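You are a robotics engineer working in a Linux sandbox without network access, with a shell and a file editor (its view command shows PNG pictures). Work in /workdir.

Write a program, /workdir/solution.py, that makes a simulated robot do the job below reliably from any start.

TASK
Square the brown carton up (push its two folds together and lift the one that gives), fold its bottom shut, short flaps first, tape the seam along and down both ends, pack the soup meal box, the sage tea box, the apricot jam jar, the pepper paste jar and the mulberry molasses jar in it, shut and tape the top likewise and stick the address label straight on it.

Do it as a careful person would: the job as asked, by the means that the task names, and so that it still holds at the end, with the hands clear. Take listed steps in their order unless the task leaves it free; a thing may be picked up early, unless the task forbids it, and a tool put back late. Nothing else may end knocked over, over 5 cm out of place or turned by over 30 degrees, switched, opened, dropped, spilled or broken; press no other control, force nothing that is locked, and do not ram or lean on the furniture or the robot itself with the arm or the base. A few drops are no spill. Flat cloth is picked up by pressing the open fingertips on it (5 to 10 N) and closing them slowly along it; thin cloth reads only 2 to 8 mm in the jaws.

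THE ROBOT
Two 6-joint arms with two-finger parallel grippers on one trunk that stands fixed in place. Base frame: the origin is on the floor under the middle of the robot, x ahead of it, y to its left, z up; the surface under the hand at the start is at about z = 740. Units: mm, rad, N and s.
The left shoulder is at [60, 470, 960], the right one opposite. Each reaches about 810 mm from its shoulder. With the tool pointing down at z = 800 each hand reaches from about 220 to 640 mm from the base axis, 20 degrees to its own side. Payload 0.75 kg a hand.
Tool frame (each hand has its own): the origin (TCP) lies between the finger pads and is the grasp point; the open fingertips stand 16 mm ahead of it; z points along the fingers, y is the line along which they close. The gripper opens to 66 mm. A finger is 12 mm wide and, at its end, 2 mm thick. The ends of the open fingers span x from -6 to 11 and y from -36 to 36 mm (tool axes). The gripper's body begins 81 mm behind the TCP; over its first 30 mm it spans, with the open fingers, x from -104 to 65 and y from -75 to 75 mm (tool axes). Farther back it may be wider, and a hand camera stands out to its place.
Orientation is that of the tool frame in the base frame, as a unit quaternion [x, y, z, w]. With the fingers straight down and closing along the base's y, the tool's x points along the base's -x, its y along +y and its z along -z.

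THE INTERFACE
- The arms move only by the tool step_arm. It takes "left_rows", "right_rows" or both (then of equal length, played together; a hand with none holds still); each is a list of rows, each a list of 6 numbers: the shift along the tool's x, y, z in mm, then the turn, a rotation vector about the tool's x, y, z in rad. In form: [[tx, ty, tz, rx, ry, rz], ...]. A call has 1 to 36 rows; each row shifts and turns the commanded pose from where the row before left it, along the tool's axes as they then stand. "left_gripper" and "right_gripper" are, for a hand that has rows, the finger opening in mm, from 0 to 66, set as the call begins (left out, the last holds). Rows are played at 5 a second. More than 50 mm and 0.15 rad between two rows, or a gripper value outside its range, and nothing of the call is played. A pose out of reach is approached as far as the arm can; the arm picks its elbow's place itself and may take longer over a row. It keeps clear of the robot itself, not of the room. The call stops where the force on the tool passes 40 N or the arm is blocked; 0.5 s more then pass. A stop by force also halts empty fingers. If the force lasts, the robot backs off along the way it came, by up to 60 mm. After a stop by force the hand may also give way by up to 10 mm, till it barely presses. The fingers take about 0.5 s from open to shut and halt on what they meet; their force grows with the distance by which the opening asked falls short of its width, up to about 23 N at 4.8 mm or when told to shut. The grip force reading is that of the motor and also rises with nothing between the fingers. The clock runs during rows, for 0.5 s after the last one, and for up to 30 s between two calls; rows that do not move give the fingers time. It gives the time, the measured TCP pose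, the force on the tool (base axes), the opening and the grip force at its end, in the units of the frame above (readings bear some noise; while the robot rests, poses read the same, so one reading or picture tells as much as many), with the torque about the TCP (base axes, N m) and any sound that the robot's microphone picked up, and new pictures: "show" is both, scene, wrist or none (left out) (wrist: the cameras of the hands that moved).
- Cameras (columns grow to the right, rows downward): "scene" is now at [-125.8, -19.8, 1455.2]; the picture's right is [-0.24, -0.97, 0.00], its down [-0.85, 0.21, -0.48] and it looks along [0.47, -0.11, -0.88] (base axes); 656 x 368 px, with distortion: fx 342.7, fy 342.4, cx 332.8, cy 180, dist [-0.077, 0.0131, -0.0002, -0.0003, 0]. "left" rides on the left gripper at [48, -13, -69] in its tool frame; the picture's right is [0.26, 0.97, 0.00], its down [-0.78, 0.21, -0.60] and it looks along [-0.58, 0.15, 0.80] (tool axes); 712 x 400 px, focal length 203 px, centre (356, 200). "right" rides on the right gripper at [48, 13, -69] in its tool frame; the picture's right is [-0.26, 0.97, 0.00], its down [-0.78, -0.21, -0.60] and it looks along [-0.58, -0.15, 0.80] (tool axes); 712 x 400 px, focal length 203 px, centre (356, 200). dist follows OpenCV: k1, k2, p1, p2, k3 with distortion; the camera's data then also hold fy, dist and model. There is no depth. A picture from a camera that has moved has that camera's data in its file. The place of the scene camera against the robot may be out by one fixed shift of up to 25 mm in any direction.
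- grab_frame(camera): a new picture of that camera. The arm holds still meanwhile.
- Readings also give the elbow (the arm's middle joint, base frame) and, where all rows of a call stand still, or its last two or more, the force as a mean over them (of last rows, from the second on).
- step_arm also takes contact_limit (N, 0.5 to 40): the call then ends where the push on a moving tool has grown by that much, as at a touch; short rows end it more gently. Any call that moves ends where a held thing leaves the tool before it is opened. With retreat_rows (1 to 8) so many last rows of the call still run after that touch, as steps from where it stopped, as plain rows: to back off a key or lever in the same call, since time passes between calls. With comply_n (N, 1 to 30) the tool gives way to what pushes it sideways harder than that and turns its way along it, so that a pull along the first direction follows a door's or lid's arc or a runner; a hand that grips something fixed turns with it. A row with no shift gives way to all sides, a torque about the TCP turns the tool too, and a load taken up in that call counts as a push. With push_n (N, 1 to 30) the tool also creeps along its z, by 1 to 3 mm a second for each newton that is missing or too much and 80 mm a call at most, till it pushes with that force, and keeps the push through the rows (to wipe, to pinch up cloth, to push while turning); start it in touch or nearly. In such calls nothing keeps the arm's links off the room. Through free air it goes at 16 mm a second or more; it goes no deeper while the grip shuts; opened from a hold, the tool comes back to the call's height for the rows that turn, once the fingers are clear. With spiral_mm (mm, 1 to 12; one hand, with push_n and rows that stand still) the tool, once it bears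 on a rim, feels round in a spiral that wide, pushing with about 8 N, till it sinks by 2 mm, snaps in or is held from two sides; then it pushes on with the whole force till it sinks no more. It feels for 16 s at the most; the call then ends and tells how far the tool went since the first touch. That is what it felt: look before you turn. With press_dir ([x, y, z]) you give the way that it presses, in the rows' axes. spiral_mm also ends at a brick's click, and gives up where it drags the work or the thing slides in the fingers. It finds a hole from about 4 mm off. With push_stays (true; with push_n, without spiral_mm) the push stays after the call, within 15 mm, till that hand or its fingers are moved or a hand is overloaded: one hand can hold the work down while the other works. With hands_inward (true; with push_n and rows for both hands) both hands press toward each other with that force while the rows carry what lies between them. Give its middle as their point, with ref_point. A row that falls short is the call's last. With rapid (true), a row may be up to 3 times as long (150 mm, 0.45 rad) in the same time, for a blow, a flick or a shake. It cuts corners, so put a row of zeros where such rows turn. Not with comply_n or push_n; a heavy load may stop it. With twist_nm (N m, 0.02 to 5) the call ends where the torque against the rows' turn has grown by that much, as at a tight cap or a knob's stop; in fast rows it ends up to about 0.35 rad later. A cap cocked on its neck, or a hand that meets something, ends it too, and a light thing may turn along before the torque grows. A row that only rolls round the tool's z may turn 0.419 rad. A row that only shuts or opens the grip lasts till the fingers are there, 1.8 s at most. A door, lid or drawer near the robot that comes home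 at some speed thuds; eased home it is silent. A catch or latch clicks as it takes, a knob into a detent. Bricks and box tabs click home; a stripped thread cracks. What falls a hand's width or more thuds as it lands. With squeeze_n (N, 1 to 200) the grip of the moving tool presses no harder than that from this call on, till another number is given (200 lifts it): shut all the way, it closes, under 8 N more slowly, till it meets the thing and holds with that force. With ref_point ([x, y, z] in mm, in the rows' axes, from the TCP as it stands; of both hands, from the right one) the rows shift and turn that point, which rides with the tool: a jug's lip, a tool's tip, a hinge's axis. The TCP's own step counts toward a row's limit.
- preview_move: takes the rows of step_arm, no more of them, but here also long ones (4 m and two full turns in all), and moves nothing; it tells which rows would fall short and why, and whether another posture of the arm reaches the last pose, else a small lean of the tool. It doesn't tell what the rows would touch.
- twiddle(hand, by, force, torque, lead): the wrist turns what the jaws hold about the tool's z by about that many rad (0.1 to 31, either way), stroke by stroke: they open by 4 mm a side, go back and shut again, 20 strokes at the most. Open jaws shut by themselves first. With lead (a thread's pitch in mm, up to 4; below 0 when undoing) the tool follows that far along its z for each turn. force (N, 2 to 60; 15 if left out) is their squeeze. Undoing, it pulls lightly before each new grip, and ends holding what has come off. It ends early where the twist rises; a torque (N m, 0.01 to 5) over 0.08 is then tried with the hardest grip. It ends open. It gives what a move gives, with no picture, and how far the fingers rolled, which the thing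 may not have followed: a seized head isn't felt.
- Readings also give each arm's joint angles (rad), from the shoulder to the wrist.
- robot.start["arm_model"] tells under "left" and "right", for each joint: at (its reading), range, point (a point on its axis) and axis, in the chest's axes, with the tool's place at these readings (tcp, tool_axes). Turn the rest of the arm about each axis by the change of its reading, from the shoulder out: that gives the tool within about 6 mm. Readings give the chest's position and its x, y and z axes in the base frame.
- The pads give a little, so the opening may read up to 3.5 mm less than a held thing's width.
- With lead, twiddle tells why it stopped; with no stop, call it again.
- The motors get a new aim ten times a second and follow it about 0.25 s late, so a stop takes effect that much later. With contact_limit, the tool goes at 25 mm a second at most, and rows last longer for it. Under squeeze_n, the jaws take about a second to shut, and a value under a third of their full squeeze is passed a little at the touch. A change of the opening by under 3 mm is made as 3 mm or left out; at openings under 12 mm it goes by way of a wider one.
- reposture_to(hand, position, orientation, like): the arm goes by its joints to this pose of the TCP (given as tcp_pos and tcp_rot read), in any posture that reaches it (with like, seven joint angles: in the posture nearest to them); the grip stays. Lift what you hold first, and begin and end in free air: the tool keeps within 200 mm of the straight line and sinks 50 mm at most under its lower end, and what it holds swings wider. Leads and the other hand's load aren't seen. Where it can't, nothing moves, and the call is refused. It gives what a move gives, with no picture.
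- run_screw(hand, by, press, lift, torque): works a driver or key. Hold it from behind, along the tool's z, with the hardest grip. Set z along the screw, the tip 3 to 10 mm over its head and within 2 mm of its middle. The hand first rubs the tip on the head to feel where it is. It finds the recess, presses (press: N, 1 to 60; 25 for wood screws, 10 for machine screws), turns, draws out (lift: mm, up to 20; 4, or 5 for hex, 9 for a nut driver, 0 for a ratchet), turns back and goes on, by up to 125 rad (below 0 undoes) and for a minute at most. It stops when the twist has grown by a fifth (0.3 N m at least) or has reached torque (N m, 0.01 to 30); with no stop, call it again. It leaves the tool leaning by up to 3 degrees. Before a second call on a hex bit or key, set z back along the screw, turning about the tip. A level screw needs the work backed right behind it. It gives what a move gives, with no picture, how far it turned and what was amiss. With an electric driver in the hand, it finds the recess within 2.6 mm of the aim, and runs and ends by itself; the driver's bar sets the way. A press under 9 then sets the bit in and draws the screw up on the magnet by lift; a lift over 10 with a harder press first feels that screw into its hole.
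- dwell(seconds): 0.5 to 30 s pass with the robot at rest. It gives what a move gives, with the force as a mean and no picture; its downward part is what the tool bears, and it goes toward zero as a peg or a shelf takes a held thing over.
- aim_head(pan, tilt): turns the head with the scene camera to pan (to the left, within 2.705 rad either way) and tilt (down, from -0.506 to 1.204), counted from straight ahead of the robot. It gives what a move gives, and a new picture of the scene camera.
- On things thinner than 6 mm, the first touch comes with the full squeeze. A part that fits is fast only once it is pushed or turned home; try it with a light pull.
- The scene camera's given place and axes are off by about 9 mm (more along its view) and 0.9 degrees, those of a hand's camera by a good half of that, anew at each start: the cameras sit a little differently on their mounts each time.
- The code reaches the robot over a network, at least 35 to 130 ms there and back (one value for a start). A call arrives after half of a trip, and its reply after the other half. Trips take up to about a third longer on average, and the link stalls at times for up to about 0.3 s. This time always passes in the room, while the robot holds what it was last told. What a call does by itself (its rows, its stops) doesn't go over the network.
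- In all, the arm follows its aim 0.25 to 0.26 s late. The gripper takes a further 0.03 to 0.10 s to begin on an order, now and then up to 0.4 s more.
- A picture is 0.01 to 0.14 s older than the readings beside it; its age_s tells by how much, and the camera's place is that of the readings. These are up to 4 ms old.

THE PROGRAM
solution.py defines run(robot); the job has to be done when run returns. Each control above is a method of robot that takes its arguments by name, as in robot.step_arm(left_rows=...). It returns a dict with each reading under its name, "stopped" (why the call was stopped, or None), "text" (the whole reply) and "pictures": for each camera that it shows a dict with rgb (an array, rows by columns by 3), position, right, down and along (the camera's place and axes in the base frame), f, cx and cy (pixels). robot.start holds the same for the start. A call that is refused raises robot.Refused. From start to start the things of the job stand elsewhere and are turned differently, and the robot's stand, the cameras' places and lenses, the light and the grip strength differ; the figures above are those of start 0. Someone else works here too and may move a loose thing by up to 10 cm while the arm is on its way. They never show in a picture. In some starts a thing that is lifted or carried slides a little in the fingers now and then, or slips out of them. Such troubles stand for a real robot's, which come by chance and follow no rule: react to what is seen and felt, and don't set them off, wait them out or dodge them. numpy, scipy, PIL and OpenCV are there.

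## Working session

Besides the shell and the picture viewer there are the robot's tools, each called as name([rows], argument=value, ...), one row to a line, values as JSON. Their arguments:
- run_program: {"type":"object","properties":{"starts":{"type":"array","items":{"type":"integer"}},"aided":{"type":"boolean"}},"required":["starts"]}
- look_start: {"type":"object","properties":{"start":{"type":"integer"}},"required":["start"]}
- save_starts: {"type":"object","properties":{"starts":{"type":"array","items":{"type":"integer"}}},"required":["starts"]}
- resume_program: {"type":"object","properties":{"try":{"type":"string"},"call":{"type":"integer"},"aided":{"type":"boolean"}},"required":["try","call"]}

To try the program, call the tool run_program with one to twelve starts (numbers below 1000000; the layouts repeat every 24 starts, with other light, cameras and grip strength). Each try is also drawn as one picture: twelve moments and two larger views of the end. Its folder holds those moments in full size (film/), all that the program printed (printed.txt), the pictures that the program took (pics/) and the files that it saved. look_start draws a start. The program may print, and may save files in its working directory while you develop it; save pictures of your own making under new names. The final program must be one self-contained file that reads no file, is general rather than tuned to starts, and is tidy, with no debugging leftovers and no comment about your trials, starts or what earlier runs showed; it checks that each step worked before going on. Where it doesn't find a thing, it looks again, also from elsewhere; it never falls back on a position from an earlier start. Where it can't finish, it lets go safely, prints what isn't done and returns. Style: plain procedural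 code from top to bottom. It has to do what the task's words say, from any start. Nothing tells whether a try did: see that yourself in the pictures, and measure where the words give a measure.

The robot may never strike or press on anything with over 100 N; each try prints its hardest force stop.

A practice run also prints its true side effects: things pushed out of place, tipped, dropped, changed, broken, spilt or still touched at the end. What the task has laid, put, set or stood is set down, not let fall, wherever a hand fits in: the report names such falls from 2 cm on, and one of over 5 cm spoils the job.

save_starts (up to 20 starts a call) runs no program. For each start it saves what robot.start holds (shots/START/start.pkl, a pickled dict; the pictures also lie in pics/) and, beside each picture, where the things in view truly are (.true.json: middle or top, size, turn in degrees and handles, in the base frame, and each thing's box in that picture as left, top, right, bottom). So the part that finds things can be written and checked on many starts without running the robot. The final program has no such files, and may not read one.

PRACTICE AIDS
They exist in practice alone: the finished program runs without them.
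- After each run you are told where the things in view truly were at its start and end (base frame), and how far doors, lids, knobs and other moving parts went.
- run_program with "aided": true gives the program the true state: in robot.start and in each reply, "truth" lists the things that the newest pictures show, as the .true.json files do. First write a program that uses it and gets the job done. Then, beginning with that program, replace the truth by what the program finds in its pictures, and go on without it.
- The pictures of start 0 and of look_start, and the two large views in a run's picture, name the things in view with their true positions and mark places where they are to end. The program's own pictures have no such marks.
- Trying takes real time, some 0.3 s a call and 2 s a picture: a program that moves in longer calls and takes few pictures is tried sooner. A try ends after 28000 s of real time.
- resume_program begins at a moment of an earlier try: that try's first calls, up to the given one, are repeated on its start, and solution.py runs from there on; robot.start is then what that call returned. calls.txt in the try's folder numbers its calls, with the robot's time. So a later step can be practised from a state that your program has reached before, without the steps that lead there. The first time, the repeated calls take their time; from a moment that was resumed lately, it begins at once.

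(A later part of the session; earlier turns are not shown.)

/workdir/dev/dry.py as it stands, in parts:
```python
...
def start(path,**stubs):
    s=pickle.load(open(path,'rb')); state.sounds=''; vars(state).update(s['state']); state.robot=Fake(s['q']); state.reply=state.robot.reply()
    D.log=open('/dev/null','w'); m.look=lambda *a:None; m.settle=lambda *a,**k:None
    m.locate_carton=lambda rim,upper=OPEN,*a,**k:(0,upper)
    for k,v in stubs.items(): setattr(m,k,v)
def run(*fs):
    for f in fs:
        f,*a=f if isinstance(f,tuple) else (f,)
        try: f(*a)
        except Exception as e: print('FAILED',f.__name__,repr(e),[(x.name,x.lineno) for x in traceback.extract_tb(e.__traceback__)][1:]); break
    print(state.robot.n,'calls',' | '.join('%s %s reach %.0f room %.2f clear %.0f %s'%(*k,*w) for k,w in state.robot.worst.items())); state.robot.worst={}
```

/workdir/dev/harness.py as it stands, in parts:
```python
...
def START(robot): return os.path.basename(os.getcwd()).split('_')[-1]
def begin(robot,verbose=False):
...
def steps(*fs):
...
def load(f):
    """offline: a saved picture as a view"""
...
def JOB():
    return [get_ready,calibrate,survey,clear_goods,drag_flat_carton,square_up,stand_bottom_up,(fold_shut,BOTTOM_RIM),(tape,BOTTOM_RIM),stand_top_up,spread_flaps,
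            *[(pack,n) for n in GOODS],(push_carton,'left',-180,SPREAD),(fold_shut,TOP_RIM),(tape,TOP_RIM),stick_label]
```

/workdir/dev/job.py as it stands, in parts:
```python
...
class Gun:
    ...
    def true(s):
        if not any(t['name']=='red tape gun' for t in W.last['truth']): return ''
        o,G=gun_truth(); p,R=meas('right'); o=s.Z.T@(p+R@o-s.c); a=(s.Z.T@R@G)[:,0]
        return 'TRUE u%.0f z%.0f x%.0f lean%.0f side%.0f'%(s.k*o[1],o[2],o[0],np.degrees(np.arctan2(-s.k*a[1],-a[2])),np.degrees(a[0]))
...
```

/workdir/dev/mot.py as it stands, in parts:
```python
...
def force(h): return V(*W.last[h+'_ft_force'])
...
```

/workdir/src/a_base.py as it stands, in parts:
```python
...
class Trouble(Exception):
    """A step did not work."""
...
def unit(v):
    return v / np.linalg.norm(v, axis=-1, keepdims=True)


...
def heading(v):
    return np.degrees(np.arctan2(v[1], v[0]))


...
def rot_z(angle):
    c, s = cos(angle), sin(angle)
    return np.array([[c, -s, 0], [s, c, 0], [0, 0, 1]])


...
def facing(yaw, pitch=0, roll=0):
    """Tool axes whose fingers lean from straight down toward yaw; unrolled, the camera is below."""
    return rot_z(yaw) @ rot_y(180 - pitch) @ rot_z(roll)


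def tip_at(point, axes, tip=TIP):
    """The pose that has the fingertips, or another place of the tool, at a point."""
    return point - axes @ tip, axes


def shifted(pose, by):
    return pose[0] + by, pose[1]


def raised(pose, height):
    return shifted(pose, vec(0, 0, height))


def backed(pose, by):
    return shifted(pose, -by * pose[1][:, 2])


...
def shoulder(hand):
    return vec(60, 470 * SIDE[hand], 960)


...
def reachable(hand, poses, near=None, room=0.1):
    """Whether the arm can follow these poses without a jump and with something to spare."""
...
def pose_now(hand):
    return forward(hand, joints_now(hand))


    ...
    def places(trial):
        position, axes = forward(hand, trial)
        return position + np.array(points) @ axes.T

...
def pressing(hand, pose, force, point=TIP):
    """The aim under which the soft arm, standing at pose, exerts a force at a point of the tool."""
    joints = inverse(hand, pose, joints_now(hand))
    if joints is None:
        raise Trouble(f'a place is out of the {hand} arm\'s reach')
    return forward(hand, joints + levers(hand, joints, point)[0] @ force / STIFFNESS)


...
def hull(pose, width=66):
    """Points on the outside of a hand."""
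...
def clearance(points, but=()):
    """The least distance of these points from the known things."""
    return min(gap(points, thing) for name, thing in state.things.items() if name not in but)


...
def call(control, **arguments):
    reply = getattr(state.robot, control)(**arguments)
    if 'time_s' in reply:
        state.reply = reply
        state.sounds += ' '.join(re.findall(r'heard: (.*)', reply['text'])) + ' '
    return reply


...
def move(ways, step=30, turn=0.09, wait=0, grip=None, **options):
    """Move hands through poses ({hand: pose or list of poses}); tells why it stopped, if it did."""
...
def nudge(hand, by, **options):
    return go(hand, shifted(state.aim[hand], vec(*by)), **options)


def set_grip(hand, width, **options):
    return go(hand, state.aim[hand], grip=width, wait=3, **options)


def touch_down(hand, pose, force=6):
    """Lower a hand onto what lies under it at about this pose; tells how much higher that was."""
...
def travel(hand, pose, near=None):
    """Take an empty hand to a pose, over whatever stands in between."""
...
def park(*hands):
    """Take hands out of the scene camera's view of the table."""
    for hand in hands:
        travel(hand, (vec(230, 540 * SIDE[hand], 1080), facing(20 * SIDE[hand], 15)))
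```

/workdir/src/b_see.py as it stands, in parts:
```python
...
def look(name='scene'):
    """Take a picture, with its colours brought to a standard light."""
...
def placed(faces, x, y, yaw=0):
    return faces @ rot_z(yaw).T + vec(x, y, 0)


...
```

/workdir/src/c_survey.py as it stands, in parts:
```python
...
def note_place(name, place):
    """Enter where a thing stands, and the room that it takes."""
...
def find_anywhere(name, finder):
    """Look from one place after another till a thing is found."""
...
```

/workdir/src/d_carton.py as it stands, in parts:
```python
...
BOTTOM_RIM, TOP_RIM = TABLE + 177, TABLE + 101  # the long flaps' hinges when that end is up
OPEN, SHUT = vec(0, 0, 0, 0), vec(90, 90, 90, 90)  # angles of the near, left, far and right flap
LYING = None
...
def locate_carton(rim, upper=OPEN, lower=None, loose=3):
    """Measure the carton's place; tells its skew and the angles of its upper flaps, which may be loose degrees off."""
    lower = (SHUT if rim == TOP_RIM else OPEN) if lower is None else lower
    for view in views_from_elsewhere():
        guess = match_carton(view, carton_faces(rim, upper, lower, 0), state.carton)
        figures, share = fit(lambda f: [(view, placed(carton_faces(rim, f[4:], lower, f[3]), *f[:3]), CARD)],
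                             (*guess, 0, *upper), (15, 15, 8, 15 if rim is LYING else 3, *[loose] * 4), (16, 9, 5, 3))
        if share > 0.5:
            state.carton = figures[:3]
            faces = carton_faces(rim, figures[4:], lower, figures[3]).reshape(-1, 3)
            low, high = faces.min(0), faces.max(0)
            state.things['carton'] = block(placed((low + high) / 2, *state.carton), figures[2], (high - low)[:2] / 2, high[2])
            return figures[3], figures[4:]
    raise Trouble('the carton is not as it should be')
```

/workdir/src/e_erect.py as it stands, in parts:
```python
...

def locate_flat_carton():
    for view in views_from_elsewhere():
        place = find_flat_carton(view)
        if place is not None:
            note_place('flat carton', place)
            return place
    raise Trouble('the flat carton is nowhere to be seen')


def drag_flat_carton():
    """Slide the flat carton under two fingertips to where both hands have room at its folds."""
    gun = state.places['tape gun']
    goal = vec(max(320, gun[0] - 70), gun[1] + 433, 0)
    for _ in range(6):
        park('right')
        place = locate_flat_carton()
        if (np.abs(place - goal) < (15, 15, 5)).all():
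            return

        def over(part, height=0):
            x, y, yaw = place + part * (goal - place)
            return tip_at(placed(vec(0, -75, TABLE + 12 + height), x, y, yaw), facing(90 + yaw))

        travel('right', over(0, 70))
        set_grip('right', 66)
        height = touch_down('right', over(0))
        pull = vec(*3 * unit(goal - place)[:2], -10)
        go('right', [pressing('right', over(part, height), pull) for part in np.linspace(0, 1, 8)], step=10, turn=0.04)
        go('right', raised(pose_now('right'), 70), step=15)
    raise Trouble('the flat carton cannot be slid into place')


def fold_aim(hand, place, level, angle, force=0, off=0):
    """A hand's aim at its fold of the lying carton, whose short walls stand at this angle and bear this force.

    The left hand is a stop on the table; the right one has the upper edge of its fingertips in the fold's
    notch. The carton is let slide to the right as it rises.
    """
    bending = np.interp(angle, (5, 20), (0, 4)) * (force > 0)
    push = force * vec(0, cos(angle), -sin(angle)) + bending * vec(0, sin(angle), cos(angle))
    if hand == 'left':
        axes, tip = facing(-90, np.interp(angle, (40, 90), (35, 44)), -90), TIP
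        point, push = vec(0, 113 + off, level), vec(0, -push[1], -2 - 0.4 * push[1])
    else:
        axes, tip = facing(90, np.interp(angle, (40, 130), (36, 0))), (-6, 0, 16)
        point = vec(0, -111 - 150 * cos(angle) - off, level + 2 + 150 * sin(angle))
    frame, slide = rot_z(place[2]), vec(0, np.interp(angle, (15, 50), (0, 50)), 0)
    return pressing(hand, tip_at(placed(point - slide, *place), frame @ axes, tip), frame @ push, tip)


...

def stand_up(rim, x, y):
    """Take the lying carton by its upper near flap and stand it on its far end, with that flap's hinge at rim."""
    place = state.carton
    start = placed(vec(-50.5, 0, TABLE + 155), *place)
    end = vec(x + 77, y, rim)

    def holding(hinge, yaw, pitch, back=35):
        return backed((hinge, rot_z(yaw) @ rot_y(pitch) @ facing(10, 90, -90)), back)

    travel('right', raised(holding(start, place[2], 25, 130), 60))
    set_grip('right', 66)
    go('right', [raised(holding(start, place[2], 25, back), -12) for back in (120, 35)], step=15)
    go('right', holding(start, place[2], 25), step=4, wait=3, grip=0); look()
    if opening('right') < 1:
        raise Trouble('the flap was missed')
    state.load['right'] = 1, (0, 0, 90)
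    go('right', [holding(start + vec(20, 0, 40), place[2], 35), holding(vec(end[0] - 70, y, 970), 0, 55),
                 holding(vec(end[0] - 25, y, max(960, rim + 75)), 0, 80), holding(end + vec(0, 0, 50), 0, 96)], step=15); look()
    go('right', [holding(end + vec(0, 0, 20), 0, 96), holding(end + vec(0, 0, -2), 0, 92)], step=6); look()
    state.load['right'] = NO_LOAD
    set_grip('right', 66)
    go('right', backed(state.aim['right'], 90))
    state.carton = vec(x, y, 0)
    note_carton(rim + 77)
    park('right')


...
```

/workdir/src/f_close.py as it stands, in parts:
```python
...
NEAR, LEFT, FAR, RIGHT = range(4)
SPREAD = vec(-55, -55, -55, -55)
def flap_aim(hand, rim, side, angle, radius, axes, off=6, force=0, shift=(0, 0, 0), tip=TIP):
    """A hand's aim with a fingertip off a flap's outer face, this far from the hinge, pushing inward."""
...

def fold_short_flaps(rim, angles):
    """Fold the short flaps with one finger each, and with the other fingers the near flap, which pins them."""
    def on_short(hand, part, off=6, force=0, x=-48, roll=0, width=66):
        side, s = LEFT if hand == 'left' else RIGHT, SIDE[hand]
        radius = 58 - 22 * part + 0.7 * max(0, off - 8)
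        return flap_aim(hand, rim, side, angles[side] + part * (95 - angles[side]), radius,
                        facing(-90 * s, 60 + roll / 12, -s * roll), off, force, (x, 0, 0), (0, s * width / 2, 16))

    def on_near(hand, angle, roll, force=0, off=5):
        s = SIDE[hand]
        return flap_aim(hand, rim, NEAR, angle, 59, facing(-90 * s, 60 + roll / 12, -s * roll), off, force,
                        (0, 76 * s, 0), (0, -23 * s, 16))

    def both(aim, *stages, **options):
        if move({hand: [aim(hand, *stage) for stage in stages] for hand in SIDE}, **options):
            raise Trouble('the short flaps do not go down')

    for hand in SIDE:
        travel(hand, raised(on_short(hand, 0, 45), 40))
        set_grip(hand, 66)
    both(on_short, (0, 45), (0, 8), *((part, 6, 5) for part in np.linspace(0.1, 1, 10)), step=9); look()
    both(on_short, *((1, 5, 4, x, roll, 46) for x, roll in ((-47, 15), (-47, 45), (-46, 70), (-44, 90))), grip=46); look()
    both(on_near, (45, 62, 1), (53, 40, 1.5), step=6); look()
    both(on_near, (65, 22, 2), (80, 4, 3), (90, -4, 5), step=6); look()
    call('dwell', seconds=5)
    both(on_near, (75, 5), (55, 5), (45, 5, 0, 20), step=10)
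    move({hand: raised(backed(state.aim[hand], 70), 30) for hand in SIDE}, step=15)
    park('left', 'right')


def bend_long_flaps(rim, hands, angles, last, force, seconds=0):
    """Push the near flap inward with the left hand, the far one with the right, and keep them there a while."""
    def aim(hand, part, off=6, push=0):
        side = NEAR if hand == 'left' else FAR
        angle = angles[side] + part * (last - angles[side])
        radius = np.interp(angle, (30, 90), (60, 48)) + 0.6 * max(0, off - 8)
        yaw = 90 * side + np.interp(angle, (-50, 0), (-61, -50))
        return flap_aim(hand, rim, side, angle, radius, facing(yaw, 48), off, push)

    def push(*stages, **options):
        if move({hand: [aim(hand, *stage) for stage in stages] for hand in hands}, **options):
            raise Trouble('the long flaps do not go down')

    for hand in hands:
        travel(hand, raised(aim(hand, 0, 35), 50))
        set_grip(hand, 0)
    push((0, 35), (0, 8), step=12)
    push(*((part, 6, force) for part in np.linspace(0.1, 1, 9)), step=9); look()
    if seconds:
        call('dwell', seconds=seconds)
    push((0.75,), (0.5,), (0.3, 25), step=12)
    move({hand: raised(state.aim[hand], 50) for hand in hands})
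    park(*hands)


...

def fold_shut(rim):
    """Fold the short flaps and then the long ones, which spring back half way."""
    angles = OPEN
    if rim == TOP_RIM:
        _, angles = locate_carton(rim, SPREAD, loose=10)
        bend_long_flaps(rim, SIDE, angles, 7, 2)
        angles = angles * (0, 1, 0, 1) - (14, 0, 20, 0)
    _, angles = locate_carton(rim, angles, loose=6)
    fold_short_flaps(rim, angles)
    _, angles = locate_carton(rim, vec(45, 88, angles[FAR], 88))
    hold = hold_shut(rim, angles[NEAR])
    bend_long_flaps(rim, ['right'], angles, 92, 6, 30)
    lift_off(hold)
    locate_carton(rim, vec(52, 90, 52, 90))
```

```bash
cd /workdir && ./ck 118; ./lg 118_start4 clear_goods | head -50; cat dev/dry.py | head -60
```

```text
s/118_start1 get_ready 3 | calibrate 49 | survey 49 | clear_goods 114 | drag_flat_carton 124 | square_up 146 | stand_bottom_up 159 | failed 184
s/118_start2 get_ready 3 | calibrate 48 | survey 48 | failed 273
s/118_start3 get_ready 3 | calibrate 48 | survey 48 | clear_goods 100 | drag_flat_carton 111 | square_up 154 | failed 158
s/118_start4 get_ready 3 | calibrate 48 | survey 48 | clear_goods 91 | failed 146
== clear_goods: call 91
#96 touch_down r[379 -237 789] F[1 0 3] w66 lag [-1 0 -1]
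#97 touch_down r[380 -237 780] F[2 0 3] w66 lag [-1 0 0]
#98 touch_down r[379 -237 766] F[1 0 2] w66 STOP 7 touch [0 0 0]
#99 drag_flat_carton r[316 -179 767] F[-2 -3 1] w66 lag [4 2 8]
#100 drag_flat_carton r[318 -178 840] F[-1 1 -3] w66 lag [2 1 3]
#105 touch_down r[325 -184 789] F[1 1 2] w66 lag [-1 -1 -1]
#106 touch_down r[325 -184 779] F[0 0 2] w66 lag [-1 -1 -1]
#107 touch_down r[324 -184 767] F[-1 -1 2] w66 STOP 7 touch [0 0 0]
#108 drag_flat_carton r[322 -185 768] F[3 1 0] w66 lag [4 1 8]
#109 drag_flat_carton r[324 -183 842] F[0 0 -3] w66 lag [2 2 5]
#114 touch_down r[322 -181 789] F[0 1 2] w66 lag [-2 -1 -1]
#116 touch_down r[326 -179 779] F[1 1 2] w66 lag [1 1 -1]
#117 touch_down r[324 -182 767] F[-1 1 2] w66 STOP 6 touch [0 0 0]
#118 drag_flat_carton r[324 -186 767] F[5 0 3] w66 lag [5 1 7]
#119 drag_flat_carton r[325 -182 840] F[-1 0 -3] w66 lag [1 3 3]
#124 touch_down r[324 -177 790] F[1 1 3] w66 lag [0 0 0]
#125 touch_down r[324 -177 780] F[0 1 2] w66 lag [0 0 0]
#126 touch_down r[324 -177 767] F[-1 -1 2] w66 STOP 7 touch [0 0 0]
#127 drag_flat_carton r[324 -185 767] F[5 3 0] w66 lag [6 2 7]
#128 drag_flat_carton r[328 -183 842] F[1 1 -4] w66 lag [4 2 5]
#133 touch_down r[323 -178 790] F[1 1 2] w66 lag [-1 0 0]
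#134 touch_down r[323 -177 779] F[0 0 2] w66 lag [-1 0 -1]
#135 touch_down r[323 -178 767] F[-2 -1 2] w66 STOP 7 touch [0 0 0]
#136 drag_flat_carton r[324 -184 767] F[4 2 2] w66 lag [5 3 8]
#137 drag_flat_carton r[326 -184 841] F[0 1 -3] w66 lag [3 0 4]
#142 touch_down r[324 -179 790] F[1 1 3] w66 lag [-1 -1 0]
#143 touch_down r[324 -178 780] F[0 0 3] w66 lag [-1 0 0]
#144 touch_down r[324 -178 766] F[-2 0 2] w66 STOP 7 touch [0 0 0]
#145 drag_flat_carton r[325 -185 767] F[4 2 2] w66 lag [6 3 8]
#146 drag_flat_carton r[327 -183 842] F[-1 0 -4] w66 lag [2 2 5]
FAILED drag_flat_carton Trouble('the flat carton cannot be slid into place') [('drag_flat_carton', 34)]
== failed: call 146 => C[310, -105, 742] y-79 t0
"""development only: runs motion code on an ideal robot from a checkpoint, to catch reach errors"""
from harness import *
import harness
class Fake:
    class Refused(Exception): pass
    def __init__(s,q): s.q={'left':q[:6].copy(),'right':q[6:].copy()}; s.w={'left':66,'right':66}; s.n=0; s.worst={}
    def reply(s):
        r=dict(time_s=0,stopped=None,text='')
        for h in SIDE:
            p,R=forward(h,s.q[h]); r.update({h+'_joint angles':np.insert(s.q[h],2,0),h+'_tcp_pos':p,h+'_tcp_rot':Rotation.from_matrix(R).as_quat(),h+'_gripper_width':s.w[h],h+'_ft_force':np.zeros(3)})
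        return r
    def see(s,h):
        who=[x.name for x in traceback.extract_stack() if '/src/' in x.filename][0]
        q=s.q[h]+state.errors[h][:6]; P=forward(h,q); k=(who,h); w=s.worst.setdefault(k,[0,9,999,''])
        w[:2]=max(w[0],np.linalg.norm(P[0]-HAND*P[1][:,2]-shoulder(h))),min(w[1],joint_room(s.q[h]))
        H=hull(P,s.w[h])
        for n,t in [*state.things.items(),('table',block((500,0),0,(900,900),TABLE))]:
            d=np.maximum(beside(H,t),H[:,2]-t.top)
            if n not in ('carton',*getattr(D,'but',())) and d.min()<w[2]: w[2:]=d.min(),'%s@%s'%(n[:5],H[d.argmin()].round().astype(int))
    def step_arm(s,**k):
        s.n+=1
        for h in SIDE:
            if h+'_gripper' in k: s.w[h]=max(k[h+'_gripper'],s.held.get(h,0)) if hasattr(s,'held') else k[h+'_gripper']
            p,R=state.order[h]
            for r in k.get(h+'_rows',[]):
                assert np.linalg.norm(r[:3])<=50 and np.linalg.norm(r[3:])<=0.15,('row too long',r)
                p,R=p+R@r[:3],R@matrix_of(r[3:]); q=inverse(h,(p,R),s.q[h])
                if q is None: print('order out of reach',h,p); continue
                s.q[h]=q; s.see(h)
        return s.reply()
    def reposture_to(s,hand,like,**k): s.n+=1; s.q[hand]=np.delete(like,2); s.see(hand); return s.reply()
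    def __getattr__(s,n):
        if n=='held': raise AttributeError
        return lambda **k:s.reply()
def start(path,**stubs):
    s=pickle.load(open(path,'rb')); state.sounds=''; vars(state).update(s['state']); state.robot=Fake(s['q']); state.reply=state.robot.reply()
    D.log=open('/dev/null','w'); m.look=lambda *a:None; m.settle=lambda *a,**k:None
    m.locate_carton=lambda rim,upper=OPEN,*a,**k:(0,upper)
    for k,v in stubs.items(): setattr(m,k,v)
def run(*fs):
    for f in fs:
        f,*a=f if isinstance(f,tuple) else (f,)
        try: f(*a)
        except Exception as e: print('FAILED',f.__name__,repr(e),[(x.name,x.lineno) for x in traceback.extract_tb(e.__traceback__)][1:]); break
    print(state.robot.n,'calls',' | '.join('%s %s reach %.0f room %.2f clear %.0f %s'%(*k,*w) for k,w in state.robot.worst.items())); state.robot.worst={}
```

```bash
cd /workdir && cat tmp/d4.py | head -40; python3 - <<'E'
import json,glob
for s in range(12):
    f=glob.glob(f'/workdir/shots/{s}/pics/*scene*.true.json')
    if not f: continue
    t=json.load(open(f[0])); t=t if isinstance(t,list) else t.get('things',t)
    d={x['name']:x for x in t}
    c=d['brown carton']; g=d.get('red tape gun')
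    print(s,[round(x) for x in c['centre']],round(c['yaw']+90),g and [round(x) for x in g['handles'][0]])
E
```

```text
import sys; sys.path.insert(0,'/workdir/dev')
from dry import *
import random
def setup(L,gun):
    start('/workdir/runs/118_start2/st/0049.pkl',find_good=lambda v,name,*a,**k:state.places[name],is_holding=lambda *a:True,print=lambda *a:None)
    for n in list(state.things):
        if n not in('stand',): del state.things[n]
    state.table_front,state.table_left=gun[0]-205,gun[1]+1008
    state.things['leaflet']=block((gun[0]+330,gun[1]+250),0,(70,215),970)
    for n,p in L.items(): note_place(n,p)
def trial(L,gun,tag):
    setup(L,gun); moves=[]
    sg=shift_good
    def rec(h,n): sg(h,n); moves.append(h[0]+':'+n[:3])
    m.shift_good=rec
    try:
        t=time.time(); clear_goods(); left=[]
        state.carton=vec(350,-22,0); del state.things['flat carton']; note_carton(TOP_RIM+50,60)
        res=[]
        for k in range(5):
            n=BOXES[k] if k<2 else max((j for j in JARS if j in state.things),key=lambda j:best_grasp('left',j,[5])[0])
            res.append(round(best_grasp('left',n,[packing_pitch(n)])[0])); del state.things[n]
        if min(res)<0 or len(moves)>7: print(tag,moves,res,'%.0fs'%(time.time()-t))
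    except Exception as e: print(tag,'FAIL',repr(e),moves,{n[:3]:p.round().tolist() for n,p in L.items()},[(x.name,x.lineno) for x in traceback.extract_tb(e.__traceback__)][1:])
    m.shift_good=sg
lay={}
for k in range(12):
    Tr={}
    for f in glob.glob('/workdir/shots/%d/pics/*.true.json'%k):
        d=json.load(open(f)); Tr.update({t['name']:t for t in (d if isinstance(d,list) else d['things'])})
    for f in glob.glob('/workdir/runs/07[567]_start%d/im/*.pkl'%k): Tr.update(pickle.load(open(f,'rb'))['known'])
    if 'red tape gun' not in Tr: 
        print(k,'no gun'); continue
    L={n:vec(*Tr[n]['centre'][:2],Tr[n]['yaw']*(n in BOXES)) for n in GOODS}
    t=Tr['address label']; L['label']=vec(*t['centre'][:2],t['yaw']+90)
    t=Tr['brown carton inside']; y=t['yaw']+90; L['flat carton']=vec(*(vec(*t['top'][:2])+45*vec(cos(y),sin(y))),y)
    lay[k]=L,Tr['red tape gun']['centre']
    if len(sys.argv)<2: trial(*lay[k],k)
if len(sys.argv)>1:
  random.seed(1)
0 [395, -225, 742] 0 None
1 [395, -125, 742] 0 None
2 [462, -178, 742] 29 NoneTraceback (most recent call last):
  File "<stdin>", line 7, in <module>
KeyError: 'brown carton'
```

```bash
cd /workdir && ./lg 118_start3 drag_flat_carton | head -30;  ./lg 118_start1 drag_flat_carton stand_bottom_up| head -30
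```

```text
== drag_flat_carton: call 112 => C[328, -155, 742] y-93 t0
#116 touch_down l[326 -13 772] F[-5 5 3] w0 lag [-2 0 0]
#117 touch_down l[326 -14 761] F[-4 6 3] w0 lag [-1 -1 0]
#118 touch_down l[326 -14 752] F[-1 1 1] w0 STOP 6 touch [0 0 0]
#121 touch_down r[307 -442 778] F[-3 1 2] w66 lag [-2 2 -1]
#124 touch_down r[310 -446 769] F[-3 1 3] w66 lag [1 -2 0]
#125 touch_down r[312 -446 760] F[-2 -1 2] w66 STOP 5 touch [0 0 0]
#126 push l[310 -73 755] F[-4 7 2] w0 r[309 -420 853] F[-1 0 -4] w66 lag [0 3 2] [2 -2 2]
#127 push l[320 -78 752] F[4 -7 -5] w0 r[307 -319 898] F[-4 -2 0] w66 lag [0 2 2] [2 0 1]
#128 square_up l[329 15 863] F[4 -6 -4] w0 lag [0 2 2]
#130 push r[320 -218 854] F[-4 -4 1] w66 lag [2 0 2]
#131 square_up => C[326, -208, 742] y-89 t0
#133 push r[316 -292 909] F[4 3 0] w66 lag [2 1 3]
#134 nudge r[317 -316 958] F[0 1 -3] w66 lag [4 -2 2]
#137 views_from_elsewhere C[326, -208, 742] y-89 t0 => C[326, -208, 742] y-89 t0
#139 views_from_elsewhere C[326, -208, 742] y-89 t0 => C[326, -208, 742] y-89 t0
#141 views_from_elsewhere C[326, -208, 742] y-89 t0 => C[326, -208, 742] y-89 t0
#144 look => C[326, -208, 742] y-89 t0
#148 look => C[326, -208, 742] y-89 t0
#152 look => C[326, -208, 742] y-89 t0
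 carton [269. -355. 3.] skew -4 [0. 0. 0. 0.] cerr [-56.7 -147.2 1.5]
span 342.99310042978476 (np.float64(-4.088346721326278), array([0., 0., 0., 0.]))
== square_up: call 154
#157 stand_up r[102 -383 1009] F[-6 7 0] w66 lag [-86 -18 112]
#158 stand_up r[104 -383 1024] F[1 1 -3] w0 lag [-84 -18 114] => C[326, -208, 742] y-89 t0
FAILED stand_bottom_up Trouble('the flap was missed') [('stand_bottom_up', 22), ('stand_up', 96)]
== failed: call 159 => C[326, -208, 742] y-89 t0
== drag_flat_carton: call 125 => C[328, -109, 742] y-91 t0
#129 touch_down l[325 30 772] F[-2 2 3] w0 lag [0 -1 0]
#130 touch_down l[323 30 761] F[-4 4 3] w0 lag [-1 -1 -1]
#131 touch_down l[324 30 754] F[0 0 2] w0 STOP 5 touch [0 0 0]
#134 touch_down r[322 -400 778] F[-2 0 3] w66 lag [-2 1 -1]
#135 touch_down r[323 -400 769] F[-3 1 3] w66 lag [0 1 0]
#136 touch_down r[323 -399 758] F[-2 -1 3] w66 STOP 6 touch [0 0 0]
#137 push l[322 -20 754] F[-4 12 3] w0 r[321 -379 850] F[0 -4 -4] w66 lag [11 12 -1] [2 -4 1]
#138 push l[324 -33 753] F[0 2 3] w0 r[322 -270 908] F[-6 -5 20] w66 lag [4 3 1] [8 6 16]
#139 square_up l[325 59 863] F[4 -4 -4] w0 lag [0 2 1]
#141 push r[330 -177 867] F[-9 -15 29] w66 lag [7 -2 18]
#142 square_up => C[339, -167, 742] y-90 t0
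#144 push r[321 -250 905] F[5 4 0] w66 lag [0 0 2]
#145 nudge r[321 -269 953] F[0 0 -4] w66 lag [0 0 0]
 carton [333. -169. -1.] skew 0 [0. -0. 0. -3.] cerr ?
span 353.40648333138927 (np.float64(0.4158637868066031), array([0. , -0.2, 0. , -2.6]))
== square_up: call 147
#150 stand_up r[251 -173 897] F[-1 -4 2] w66 lag [0 0 0]
#151 stand_up r[254 -173 910] F[0 0 -4] w3 lag [3 0 1] => C[327, -167, 744] y-93 t3 bB-16 fT2
#153 stand_up r[426 -190 1002] F[-5 -4 -3] w2 lag [0 1 0] => C[272, -173, 919] y-91 t89 bB-6
#155 stand_up r[425 -193 953] F[8 3 1] w2 lag [1 -2 4] => C[273, -175, 869] y-91 t89 bB-2
#158 stand_up r[426 -207 1040] F[0 1 -3] w66 lag [-1 0 2]
== stand_bottom_up: call 159
```

```bash
cd /workdir && ls runs/091*/ | head; ./lg 091 | head -40; ./lg 118_start1 stand_bottom_up | head -30; ./ck 111
```

```text
calls.txt
film
film.png
im
log.txt
pics
printed.txt
solution.py
st
#214 look C[268, -171, 866] y-90 t90 bB-2
 carton [347. -173. -0.] skew -1 [-1. 1. -4. -1.] cerr [1.8 -1.3 -0. ]
#219 both l[274 -82 922] F[1 -3 8] w52 r[273 -262 923] F[3 2 6] w52 lag [0 -3 10] [1 3 3] => C[266, -174, 866] y-90 t90 bB-2 fT1 lB105 rB104
#221 both l[310 -92 947] F[-4 8 8] w51 r[311 -254 947] F[-2 -1 6] w51 lag [2 -2 12] [4 1 6] => C[265, -174, 866] y-90 t90 bB-2 fB45 fT2 lB89 rB89
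#223 both l[312 -91 939] F[1 -2 8] w33 r[313 -254 939] F[-6 0 8] w33 lag [-2 -5 13] [0 4 6] => C[269, -174, 866] y-90 t90 bB-2 fB56 lB89 rB88
#225 both l[314 -89 933] F[1 -6 8] w20 r[316 -255 934] F[-7 2 10] w21 lag [-5 -6 15] [-2 7 9] => C[270, -173, 866] y-90 t90 bB-2 fB66 fT-1 lB89 rB89
#227 both l[317 -94 951] F[-2 2 -3] w56 r[319 -252 953] F[-1 -1 -3] w56 lag [-3 0 1] [-1 1 3] => C[275, -174, 866] y-90 t90 bB-2 fB40 fT-1 lB88 rB84
#229 fold_short_flaps l[318 -1 1040] F[0 0 -4] w56 r[319 -345 1040] F[0 1 -4] w56 lag [-2 1 1] [-1 0 1] => C[283, -177, 866] y-90 t90 bB-2 fB30 lB87 rB81
 carton [359. -178. 1.] skew -2 [32. 88. -6. 88.] cerr [-0.5 -1.6 1.1]
#238 both l[296 -168 983] F[-4 13 -2] w0 r[452 -186 989] F[11 4 0] w0 lag [-1 1 -1] [1 -1 1] => C[281, -177, 866] y-90 t90 bB-2 fB30 lB87 rB81
#240 both l[314 -170 950] F[-5 2 6] w0 r[408 -189 975] F[12 1 7] w0 lag [-18 -10 7] [8 -5 10] => C[271, -178, 866] y-90 t90 bB31 fB73 fT4 lB89 rB88
#242 both l[320 -172 936] F[3 -6 13] w0 r[394 -186 936] F[-1 2 15] w0 lag [1 -7 24] [0 3 13] => C[275, -178, 866] y-90 t90 bB90 bT3 fB90 lB90 rB90
#244 both l[298 -171 982] F[0 0 -4] w0 r[437 -184 994] F[-8 -4 -1] w0 lag [-2 -1 -2] [-1 1 2]
#245 fold_long_flaps l[297 -169 1033] F[-4 13 -2] w0 r[440 -186 1043] F[0 0 -4] w0 lag [-2 0 0] [2 -1 1]
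 carton [363. -179. -1.] skew 2 [52. 90. 54. 90.] cerr [8.5 -1.2 -1.3]
== fold_shut: call 248
== stand_bottom_up: call 159 => C[274, -176, 866] y-91 t90 bB-2
 carton [348. -180. -1.] skew -3 [-2. -1. -2. -2.] cerr [-2.4 -3.6 0.3]
#165 both l[270 -87 922] F[1 -2 8] w66 r[264 -267 924] F[2 2 8] w66 lag [3 -2 11] [2 3 4] => C[273, -176, 866] y-91 t90 bB-5 fT1 lB108 rB102
#167 both l[304 -98 944] F[-3 8 7] w46 r[302 -260 944] F[-4 -1 6] w45 lag [0 -3 13] [1 2 5] => C[275, -176, 866] y-91 t90 bB-5 fB40 lB89 rB89
#169 both l[335 -80 947] F[-5 6 1] w46 r[332 -277 949] F[-5 -1 2] w46 lag [-2 0 0] [0 0 -1] => C[311, -183, 866] y-91 t90 bB-5 fB15 lB82 rB76
#171 both l[353 -90 934] F[-3 9 10] w46 r[351 -268 933] F[-4 -4 11] w46 lag [2 -3 17] [2 2 6] => C[333, -183, 866] y-91 t90 bB-5 fB15 fT-5 lB82 rB83
#173 fold_short_flaps
#174 both l[323 -88 978] F[5 -6 -2] w46 r[319 -270 980] F[6 0 -2] w46 lag [1 1 -1] [-1 0 1]
#175 fold_short_flaps l[322 -27 1043] F[5 -6 -1] w46 r[318 -330 1044] F[0 0 -4] w46 lag [-1 0 0] [-1 1 1]
 carton [398. -185. -0.] skew -1 [44. 88. -6. 88.] cerr [-4.8 -0.7 0.7]
#183 hold_shut l[302 -149 966] F[-2 6 0] w40 lag [-1 -1 0]
#184 hold_shut l[323 -134 875] F[0 -2 2] w40 lag [0 1 -3]
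FAILED fold_shut Trouble("a place is out of the right arm's reach") [('fold_shut', 126), ('bend_long_flaps', 83), ('aim', 76), ('flap_aim', 15), ('pressing', 199)]
== failed: call 184 => C[350, -173, 866] y-97 t90 bB-5 bT1 fB12 lB80 rB73
s/111_start0 spread_flaps 393 | pack 413 | pack 432 | pack 455 | pack 477 | pack 497 | push_carton 504 | fold_shut 551
```

```bash
cd /workdir && python3 - <<'E'
import re
p='src/e_erect.py'; s=open(p).read()
a=s.index('def locate_flat_carton'); b=s.index('def fold_aim')
s=s[:a]+'''def drag_flat_carton():
    """Slide the flat carton under the fingertips of both hands to where they have room at its folds."""
    def over(hand, part, height=0):
        spot, pitch = holds[hand]
        point = placed(vec(*spot, TABLE + 12 + height), *place + part * (goal - place))
        return tip_at(point, facing(heading(point - shoulder(hand)), pitch))

    def feasible(hand, hold):
        holds[hand] = hold
        way = [over(hand, 0, 70)] + [over(hand, part) for part in (0, 0.5, 1)]
        return reachable(hand, way) and min(clearance(hull(pose, 0), ['flat carton']) for pose in way) > 12

    def pulling(hand, part):
        pull = unit(over(hand, part + 0.01)[0] - over(hand, part)[0])
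        return pressing(hand, over(hand, part, heights[hand]), 2.5 * pull + vec(0, 0, -7))

    gun = state.places['tape gun']
    goal, holds, heights = vec(max(320, gun[0] - 70), gun[1] + 433, 0), {}, {}
    for _ in range(5):
        park('left', 'right')
        place = find_anywhere('flat carton', find_flat_carton)
        if (np.abs(place - goal) < (15, 15, 5)).all():
            return place
        for hand, y in (('left', 70), ('right', -200)):
            if not any(feasible(hand, ((x, y), pitch)) for x in (0, -40, -90) for pitch in (15, 25, 35, 45)):
                raise Trouble('the flat carton is out of reach')
            travel(hand, over(hand, 0, 70))
            set_grip(hand, 0)
            heights[hand] = touch_down(hand, over(hand, 0))
        move({hand: [pulling(hand, part) for part in np.linspace(0, 1, 8)] for hand in SIDE}, step=8)
        move({hand: [raised(pose_now(hand), height) for height in (10, 70)] for hand in SIDE}, step=12)
    raise Trouble('the flat carton cannot be slid into place')


'''+s[b:]
a=s.index('def fold_aim'); b=s.index('def stand_up')
s=s[:a]+'''def fold_aim(hand, place, level, lean, angle, force=0, off=0):
    """A hand's aim at its fold of the lying carton, whose short walls stand at this angle and bear this force.

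    The left hand is a stop on the table; the right one has the upper edge of its fingertips in the fold's
    notch. The carton is let slide to the right as it rises.
    """
    bending = np.interp(angle, (2, 5, 20), (-3, 0, 4)) * (force > 0)
    push = force * vec(0, cos(angle), -sin(angle)) + bending * vec(0, sin(angle), cos(angle))
    if hand == 'left':
        axes, tip = facing(-90, np.interp(angle, (40, 90), (35, 44)), -90), TIP
        point, push = vec(0, 113 + off, level), vec(0, -push[1], -2 - 0.4 * push[1])
    else:
        axes, tip = facing(90, np.interp(angle, (40, 130), (lean, 0))), (-6, 0, 16)
        point = vec(0, -111 - 150 * cos(angle) - off, level + 2 + 150 * sin(angle))
    frame, slide = rot_z(place[2]), vec(0, np.interp(angle, (15, 50), (0, 50)), 0)
    return pressing(hand, tip_at(placed(point - slide, *place), frame @ axes, tip), frame @ push, tip)


def square_up():
    """Push the folds together, lift the right one and bend the walls past square, for they spring back."""
    def aim(hand, *stage):
        return fold_aim(hand, place, level[hand], lean, *stage)

    def push(hands, *stages):
        move({hand: [aim(hand, *stage) for stage in stages] for hand in hands}, step=6)

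    lean = 36
    for _ in range(5):
        place, level = drag_flat_carton(), dict.fromkeys(SIDE, TABLE)
        for hand in SIDE:
            travel(hand, raised(aim(hand, 2, 0, 16), 70))
            set_grip(hand, 0 if hand == 'left' else 66)
            level[hand] += touch_down(hand, aim(hand, 2, 0, 16))
        push(SIDE, (2, 1, 12), (2, 1), (2, 10), (10, 10), (12, 20), (15, 20), (25, 13), (40, 9))
        span = np.linalg.norm(backed(pose_now('left'), -16)[0] - backed(pose_now('right'), -16)[0])
        print('span', span); look()
        if 348 < span < 364:
            break
        if span > 360:  # the carton has tilted as a whole
            push(SIDE, (25, 9), (12, 9), (8, 2), (8, 0, 25))
        lean += 3 if span > 360 else -3
        move({hand: backed(pose_now(hand), 80) for hand in SIDE}, step=15)
    else:
        raise Trouble('the flat carton does not open')
    push(SIDE, (50, 9), (60, 10), (70, 12), (80, 15), (93, 17))
    go('left', [raised(aim('left', 93, 0, off), height) for off, height in ((22, 6), (90, 110))], step=15)
    park('left')
    push(['right'], (100, 16), (110, 13), (120, 10), (130, 8), (138, 8))
    call('dwell', seconds=4)
    push(['right'], *((angle, 3) for angle in (130, 120, 110, 100)))
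    nudge('right', (0, -20, 50))
    park('right')
    del state.things['flat carton']
    state.carton = place - 55 * rot_z(place[2])[:, 1]
    skew, _ = locate_carton(LYING)
    if abs(skew) > 12:
        raise Trouble('the carton does not stay square')


'''+s[b:]
open(p,'w').write(s)

p='src/f_close.py'; s=open(p).read()
a=s.index('def fold_short_flaps'); b=s.index('def bend_long_flaps')
s=s[:a]+'''def fold_short_flaps(rim, angles):
    """Fold the short flaps with one finger each, and with the other fingers the near flap, which pins them."""
    def aim(hand, part, off=6, force=0, x=-48, roll=0, width=66):
        side, s = LEFT if hand == 'left' else RIGHT, SIDE[hand]
        radius = 58 - 22 * part + 0.7 * max(0, off - 8)
        return flap_aim(hand, rim, side, angles[side] + part * (95 - angles[side]), radius,
                        facing(-90 * s, 60 + roll / 12, -s * roll), off, force, (x, 0, 0), (0, s * width / 2, 16))

    def both(*stages, **options):
        if move({hand: [aim(hand, *stage) for stage in stages] for hand in SIDE}, **options):
            raise Trouble('the short flaps do not go down')

    for hand in SIDE:
        travel(hand, raised(aim(hand, 0, 45), 40))
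        set_grip(hand, 66)
    both((0, 45), (0, 8), *((part, 6, 5) for part in np.linspace(0.1, 1, 10)), step=9); look()
    both(*((1, 5, 4, x, roll, 50) for x, roll in ((-47, 15), (-46, 45), (-43, 70), (-40, 90))), grip=50); look()
    for x, width in ((-36, 33), (-34, 20)):
        both((1, 5, 4, x, 90, width), grip=width, step=3, wait=2); look()
    call('dwell', seconds=3)
    both((1, 8, 0, -36, 90, 56), grip=56, step=5, wait=2); look()
    move({hand: [shifted(state.aim[hand], vec(0, SIDE[hand] * out, up)) for out, up in ((40, 8), (90, 90))] for hand in SIDE}, step=15)
    park('left', 'right')


'''+s[b:]
a=s.index('def fold_shut')
s=s[:a]+'''def fold_shut(rim):
    """Fold the short flaps and then the long ones, which spring back half way."""
    angles = OPEN
    if rim == TOP_RIM:
        _, angles = locate_carton(rim, SPREAD, loose=10)
        bend_long_flaps(rim, SIDE, angles, 7, 2)
        angles = angles * (0, 1, 0, 1) - (14, 0, 20, 0)
    _, angles = locate_carton(rim, angles, loose=6)
    fold_short_flaps(rim, angles)
    _, angles = locate_carton(rim, vec(30, 85, angles[FAR], 85), loose=6)
    bend_long_flaps(rim, SIDE, angles, 92, 6, 30)
    locate_carton(rim, vec(52, 90, 52, 90))
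'''
open(p,'w').write(s)
p='dev/harness.py'; s=open(p).read()
s=s.replace("clear_goods,drag_flat_carton,square_up","clear_goods,square_up")
s+='''
def FROM(name,to=None):
    J=JOB(); names=[(f[0].__name__+''.join('_%s'%str(a)[:4] for a in f[1:2]) if isinstance(f,tuple) else f.__name__) for f in J]
    return J[names.index(name):names.index(to)+1 if to else None]
'''
open(p,'w').write(s)
p='src/d_carton.py'; s=open(p).read()
s=s.replace("        if share > 0.5:\n","        print('      share %.2f' % share)\n        if share > (0.5 if view.shot.name == 'scene' else 0.75):\n")
open(p,'w').write(s)
E
cat > tmp/d5.py <<'E'
import sys; sys.path.insert(0,'/workdir/dev')
from dry import *
import itertools
for x,y,yaw,gx,gy in itertools.product((395,470),(-235,-100),(-30,30),(414,514),(-606,-456)):
    seq=[vec(x-75*sin(yaw),y+75*cos(yaw),yaw),vec(max(320,gx-70),gy+433,0)]
    start('/workdir/runs/118_start4/st/0092.pkl' if 0 else sorted(glob.glob('/workdir/runs/118_start4/st/*.pkl'))[3],find_anywhere=lambda *a:seq.pop(0),touch_down=lambda h,p:(go(h,p),0)[1],print=lambda *a:None)
    state.places['tape gun']=vec(gx,gy,10); note_place('tape gun',state.places['tape gun']); del state.things['flat carton']
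    note_place('label',(max(560,x+190),y+250,0)); del state.things['leaflet']
    print(x,y,yaw,gx,gy,end=' '); run(drag_flat_carton)
E
python3 tmp/d5.py | cut -c1-200
```

```text
395 -235 -30 414 -606 12 calls drag_flat_carton left reach 561 room 0.13 clear -10 table@[ 450 -104  730] | drag_flat_carton right reach 344 room 0.57 clear 6 table@[ 320 -350  746]
395 -235 -30 414 -456 FAILED drag_flat_carton Trouble('the flat carton is out of reach') [('drag_flat_carton', 30)]
2 calls drag_flat_carton left reach 339 room 0.71 clear 228 stand@[ 242  506 1063] | drag_flat_carton right reach 344 room 0.71 clear 237 stand@[ 218 -574 1072]
395 -235 -30 514 -606 12 calls drag_flat_carton left reach 561 room 0.13 clear -11 table@[ 455 -100  729] | drag_flat_carton right reach 353 room 0.59 clear 8 table@[ 327 -353  748]
395 -235 -30 514 -456 12 calls drag_flat_carton left reach 561 room 0.13 clear -11 table@[470 -89 729] | drag_flat_carton right reach 412 room 0.59 clear 9 table@[ 326 -347  749]
395 -235 30 414 -606 12 calls drag_flat_carton left reach 589 room 0.12 clear 0 table@[329 -92 740] | drag_flat_carton right reach 372 room 0.57 clear 3 table@[ 440 -347  743]
395 -235 30 414 -456 FAILED drag_flat_carton Trouble('the flat carton is out of reach') [('drag_flat_carton', 30)]
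5 calls drag_flat_carton left reach 586 room 0.15 clear 18 table@[ 316 -109  758] | drag_flat_carton right reach 344 room 0.71 clear 237 stand@[ 218 -574 1072]
395 -235 30 514 -606 12 calls drag_flat_carton left reach 569 room 0.15 clear -2 table@[328 -93 738] | drag_flat_carton right reach 372 room 0.70 clear 4 table@[ 445 -352  744]
395 -235 30 514 -456 12 calls drag_flat_carton left reach 586 room 0.13 clear -1 table@[328 -92 739] | drag_flat_carton right reach 374 room 0.70 clear 4 table@[ 444 -343  744]
395 -100 -30 414 -606 12 calls drag_flat_carton left reach 589 room 0.11 clear 2 table@[450  27 742] | drag_flat_carton right reach 344 room 0.58 clear 4 table@[ 322 -221  744]
395 -100 -30 414 -456 12 calls drag_flat_carton left reach 554 room 0.28 clear -1 table@[452  32 739] | drag_flat_carton right reach 344 room 0.70 clear 4 table@[ 322 -221  744]
395 -100 -30 514 -606 12 calls drag_flat_carton left reach 569 room 0.15 clear -0 table@[453  29 740] | drag_flat_carton right reach 352 room 0.70 clear 5 table@[ 324 -220  745]
395 -100 -30 514 -456 12 calls drag_flat_carton left reach 554 room 0.28 clear -1 table@[457  37 739] | drag_flat_carton right reach 412 room 0.69 clear 7 table@[ 327 -218  747]
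395 -100 30 414 -606 12 calls drag_flat_carton left reach 590 room 0.12 clear 6 table@[316  32 746] | drag_flat_carton right reach 429 room 0.57 clear 2 table@[ 445 -220  742]
395 -100 30 414 -456 12 calls drag_flat_carton left reach 469 room 0.54 clear 2 table@[321  42 742] | drag_flat_carton right reach 429 room 0.64 clear 1 table@[ 443 -217  741]
395 -100 30 514 -606 12 calls drag_flat_carton left reach 569 room 0.15 clear 3 table@[323  38 743] | drag_flat_carton right reach 429 room 0.64 clear 2 table@[ 447 -221  742]
395 -100 30 514 -456 12 calls drag_flat_carton left reach 524 room 0.39 clear 4 table@[323  40 744] | drag_flat_carton right reach 429 room 0.64 clear 2 table@[ 447 -221  742]
470 -235 -30 414 -606 FAILED drag_flat_carton Trouble('the flat carton is out of reach') [('drag_flat_carton', 30)]
2 calls drag_flat_carton left reach 339 room 0.71 clear 228 stand@[ 242  506 1063] | drag_flat_carton right reach 344 room 0.71 clear 237 stand@[ 218 -574 1072]
470 -235 -30 414 -456 FAILED drag_flat_carton Trouble('the flat carton is out of reach') [('drag_flat_carton', 30)]
2 calls drag_flat_carton left reach 339 room 0.71 clear 228 stand@[ 242  506 1063] | drag_flat_carton right reach 344 room 0.71 clear 237 stand@[ 218 -574 1072]
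470 -235 -30 514 -606 12 calls drag_flat_carton left reach 569 room 0.10 clear -10 table@[489 -86 730] | drag_flat_carton right reach 353 room 0.70 clear 6 table@[ 397 -350  746]
470 -235 -30 514 -456 12 calls drag_flat_carton left reach 569 room 0.10 clear -11 table@[500 -76 729] | drag_flat_carton right reach 412 room 0.69 clear 7 table@[ 398 -344  747]
470 -235 30 414 -606 12 calls drag_flat_carton left reach 584 room 0.11 clear -5 table@[ 381 -102  735] | drag_flat_carton right reach 442 room 0.57 clear 1 table@[ 515 -344  741]
470 -235 30 414 -456 FAILED drag_flat_carton Trouble('the flat carton is out of reach') [('drag_flat_carton', 30)]
5 calls drag_flat_carton left reach 584 room 0.14 clear 18 table@[ 397 -108  758] | drag_flat_carton right reach 344 room 0.71 clear 237 stand@[ 218 -574 1072]
470 -235 30 514 -606 12 calls drag_flat_carton left reach 569 room 0.15 clear -4 table@[403 -91 736] | drag_flat_carton right reach 442 room 0.61 clear 1 table@[ 517 -350  741]
470 -235 30 514 -456 FAILED drag_flat_carton Trouble('the flat carton is out of reach') [('drag_flat_carton', 30)]
5 calls drag_flat_carton left reach 584 room 0.14 clear 18 table@[ 397 -108  758] | drag_flat_carton right reach 344 room 0.71 clear 237 stand@[ 218 -574 1072]
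470 -100 -30 414 -606 13 calls drag_flat_carton left reach 570 room 0.19 clear -3 table@[523  25 737] | drag_flat_carton right reach 389 room 0.58 clear 3 table@[ 396 -220  743]
470 -100 -30 414 -456 12 calls drag_flat_carton left reach 570 room 0.19 clear -5 table@[526  30 735] | drag_flat_carton right reach 389 room 0.70 clear 2 table@[ 394 -219  742]
470 -100 -30 514 -606 12 calls drag_flat_carton left reach 569 room 0.15 clear -4 table@[523  25 736] | drag_flat_carton right reach 389 room 0.70 clear 4 table@[ 398 -221  744]
470 -100 -30 514 -456 12 calls drag_flat_carton left reach 570 room 0.19 clear -5 table@[527  32 735] | drag_flat_carton right reach 412 room 0.69 clear 5 table@[ 400 -220  745]
470 -100 30 414 -606 13 calls drag_flat_carton left reach 590 room 0.12 clear 4 table@[384  29 744] | drag_flat_carton right reach 492 room 0.48 clear 0 table@[ 519 -219  740]
470 -100 30 414 -456 12 calls drag_flat_carton left reach 510 room 0.43 clear -0 table@[384  36 740] | drag_flat_carton right reach 492 room 0.48 clear 0 table@[ 517 -214  740]
470 -100 30 514 -606 12 calls drag_flat_carton left reach 569 room 0.15 clear 2 table@[389  33 742] | drag_flat_carton right reach 492 room 0.49 clear 1 table@[ 521 -221  741]
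470 -100 30 514 -456 12 calls drag_flat_carton left reach 524 room 0.39 clear 3 table@[398  42 743] | drag_flat_carton right reach 492 room 0.48 clear -0 table@[ 515 -211  740]
```

```bash
cd /workdir && python3 - <<'E'
p='src/e_erect.py'; s=open(p).read()
a=s.index('    def feasible'); b=s.index('def fold_aim')
s=s[:a]+'''    def feasible(hand, hold):
        holds[hand] = hold
        way = [over(hand, 0, 70)] + [over(hand, part) for part in (0, 0.5, 1)]
        return reachable(hand, way) and min(clearance(hull(pose, 0), ['flat carton']) for pose in way) > 12

    def pulling(hand, part):
        pull = unit(over(hand, part + 0.01)[0] - over(hand, part)[0])
        return pressing(hand, over(hand, part, heights[hand]), 2.5 * pull + vec(0, 0, -7))

    gun = state.places['tape gun']
    goal, holds = vec(max(320, gun[0] - 70), gun[1] + 433, 0), {}
    for _ in range(5):
        park('left', 'right')
        place, heights = find_anywhere('flat carton', find_flat_carton), {}
        if (np.abs(place - goal) < (15, 15, 5)).all():
            return place
        for hand, ys in (('left', (70, 30)), ('right', (-200, -160))):
            if any(feasible(hand, ((x, y), pitch)) for x in (0, -40, -90) for y in ys for pitch in (15, 25, 35, 45, 0)):
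                travel(hand, over(hand, 0, 70))
                set_grip(hand, 0)
                heights[hand] = touch_down(hand, over(hand, 0))
        if heights:
            move({hand: [pulling(hand, part) for part in np.linspace(0, 1, 8)] for hand in heights}, step=8)
            move({hand: [raised(pose_now(hand), height) for height in (10, 70)] for hand in heights}, step=12)
    raise Trouble('the flat carton cannot be slid into place')


'''+s[b:]
open(p,'w').write(s)
E
cat > solution.py <<'E'
import sys; sys.path.insert(0,'/workdir/dev')
from harness import *
def run(robot):
    begin(robot); state.table_left=400
    steps(*{'start4':FROM('square_up','fold_shut_917'),'start3':FROM('square_up','fold_shut_917'),'start1':FROM('fold_shut_917','tape_917'),'start0':FROM('fold_shut_841','tape_841')}[START(robot)])
E
python3 tmp/d5.py | grep -c FAILED
```

```text
0
```

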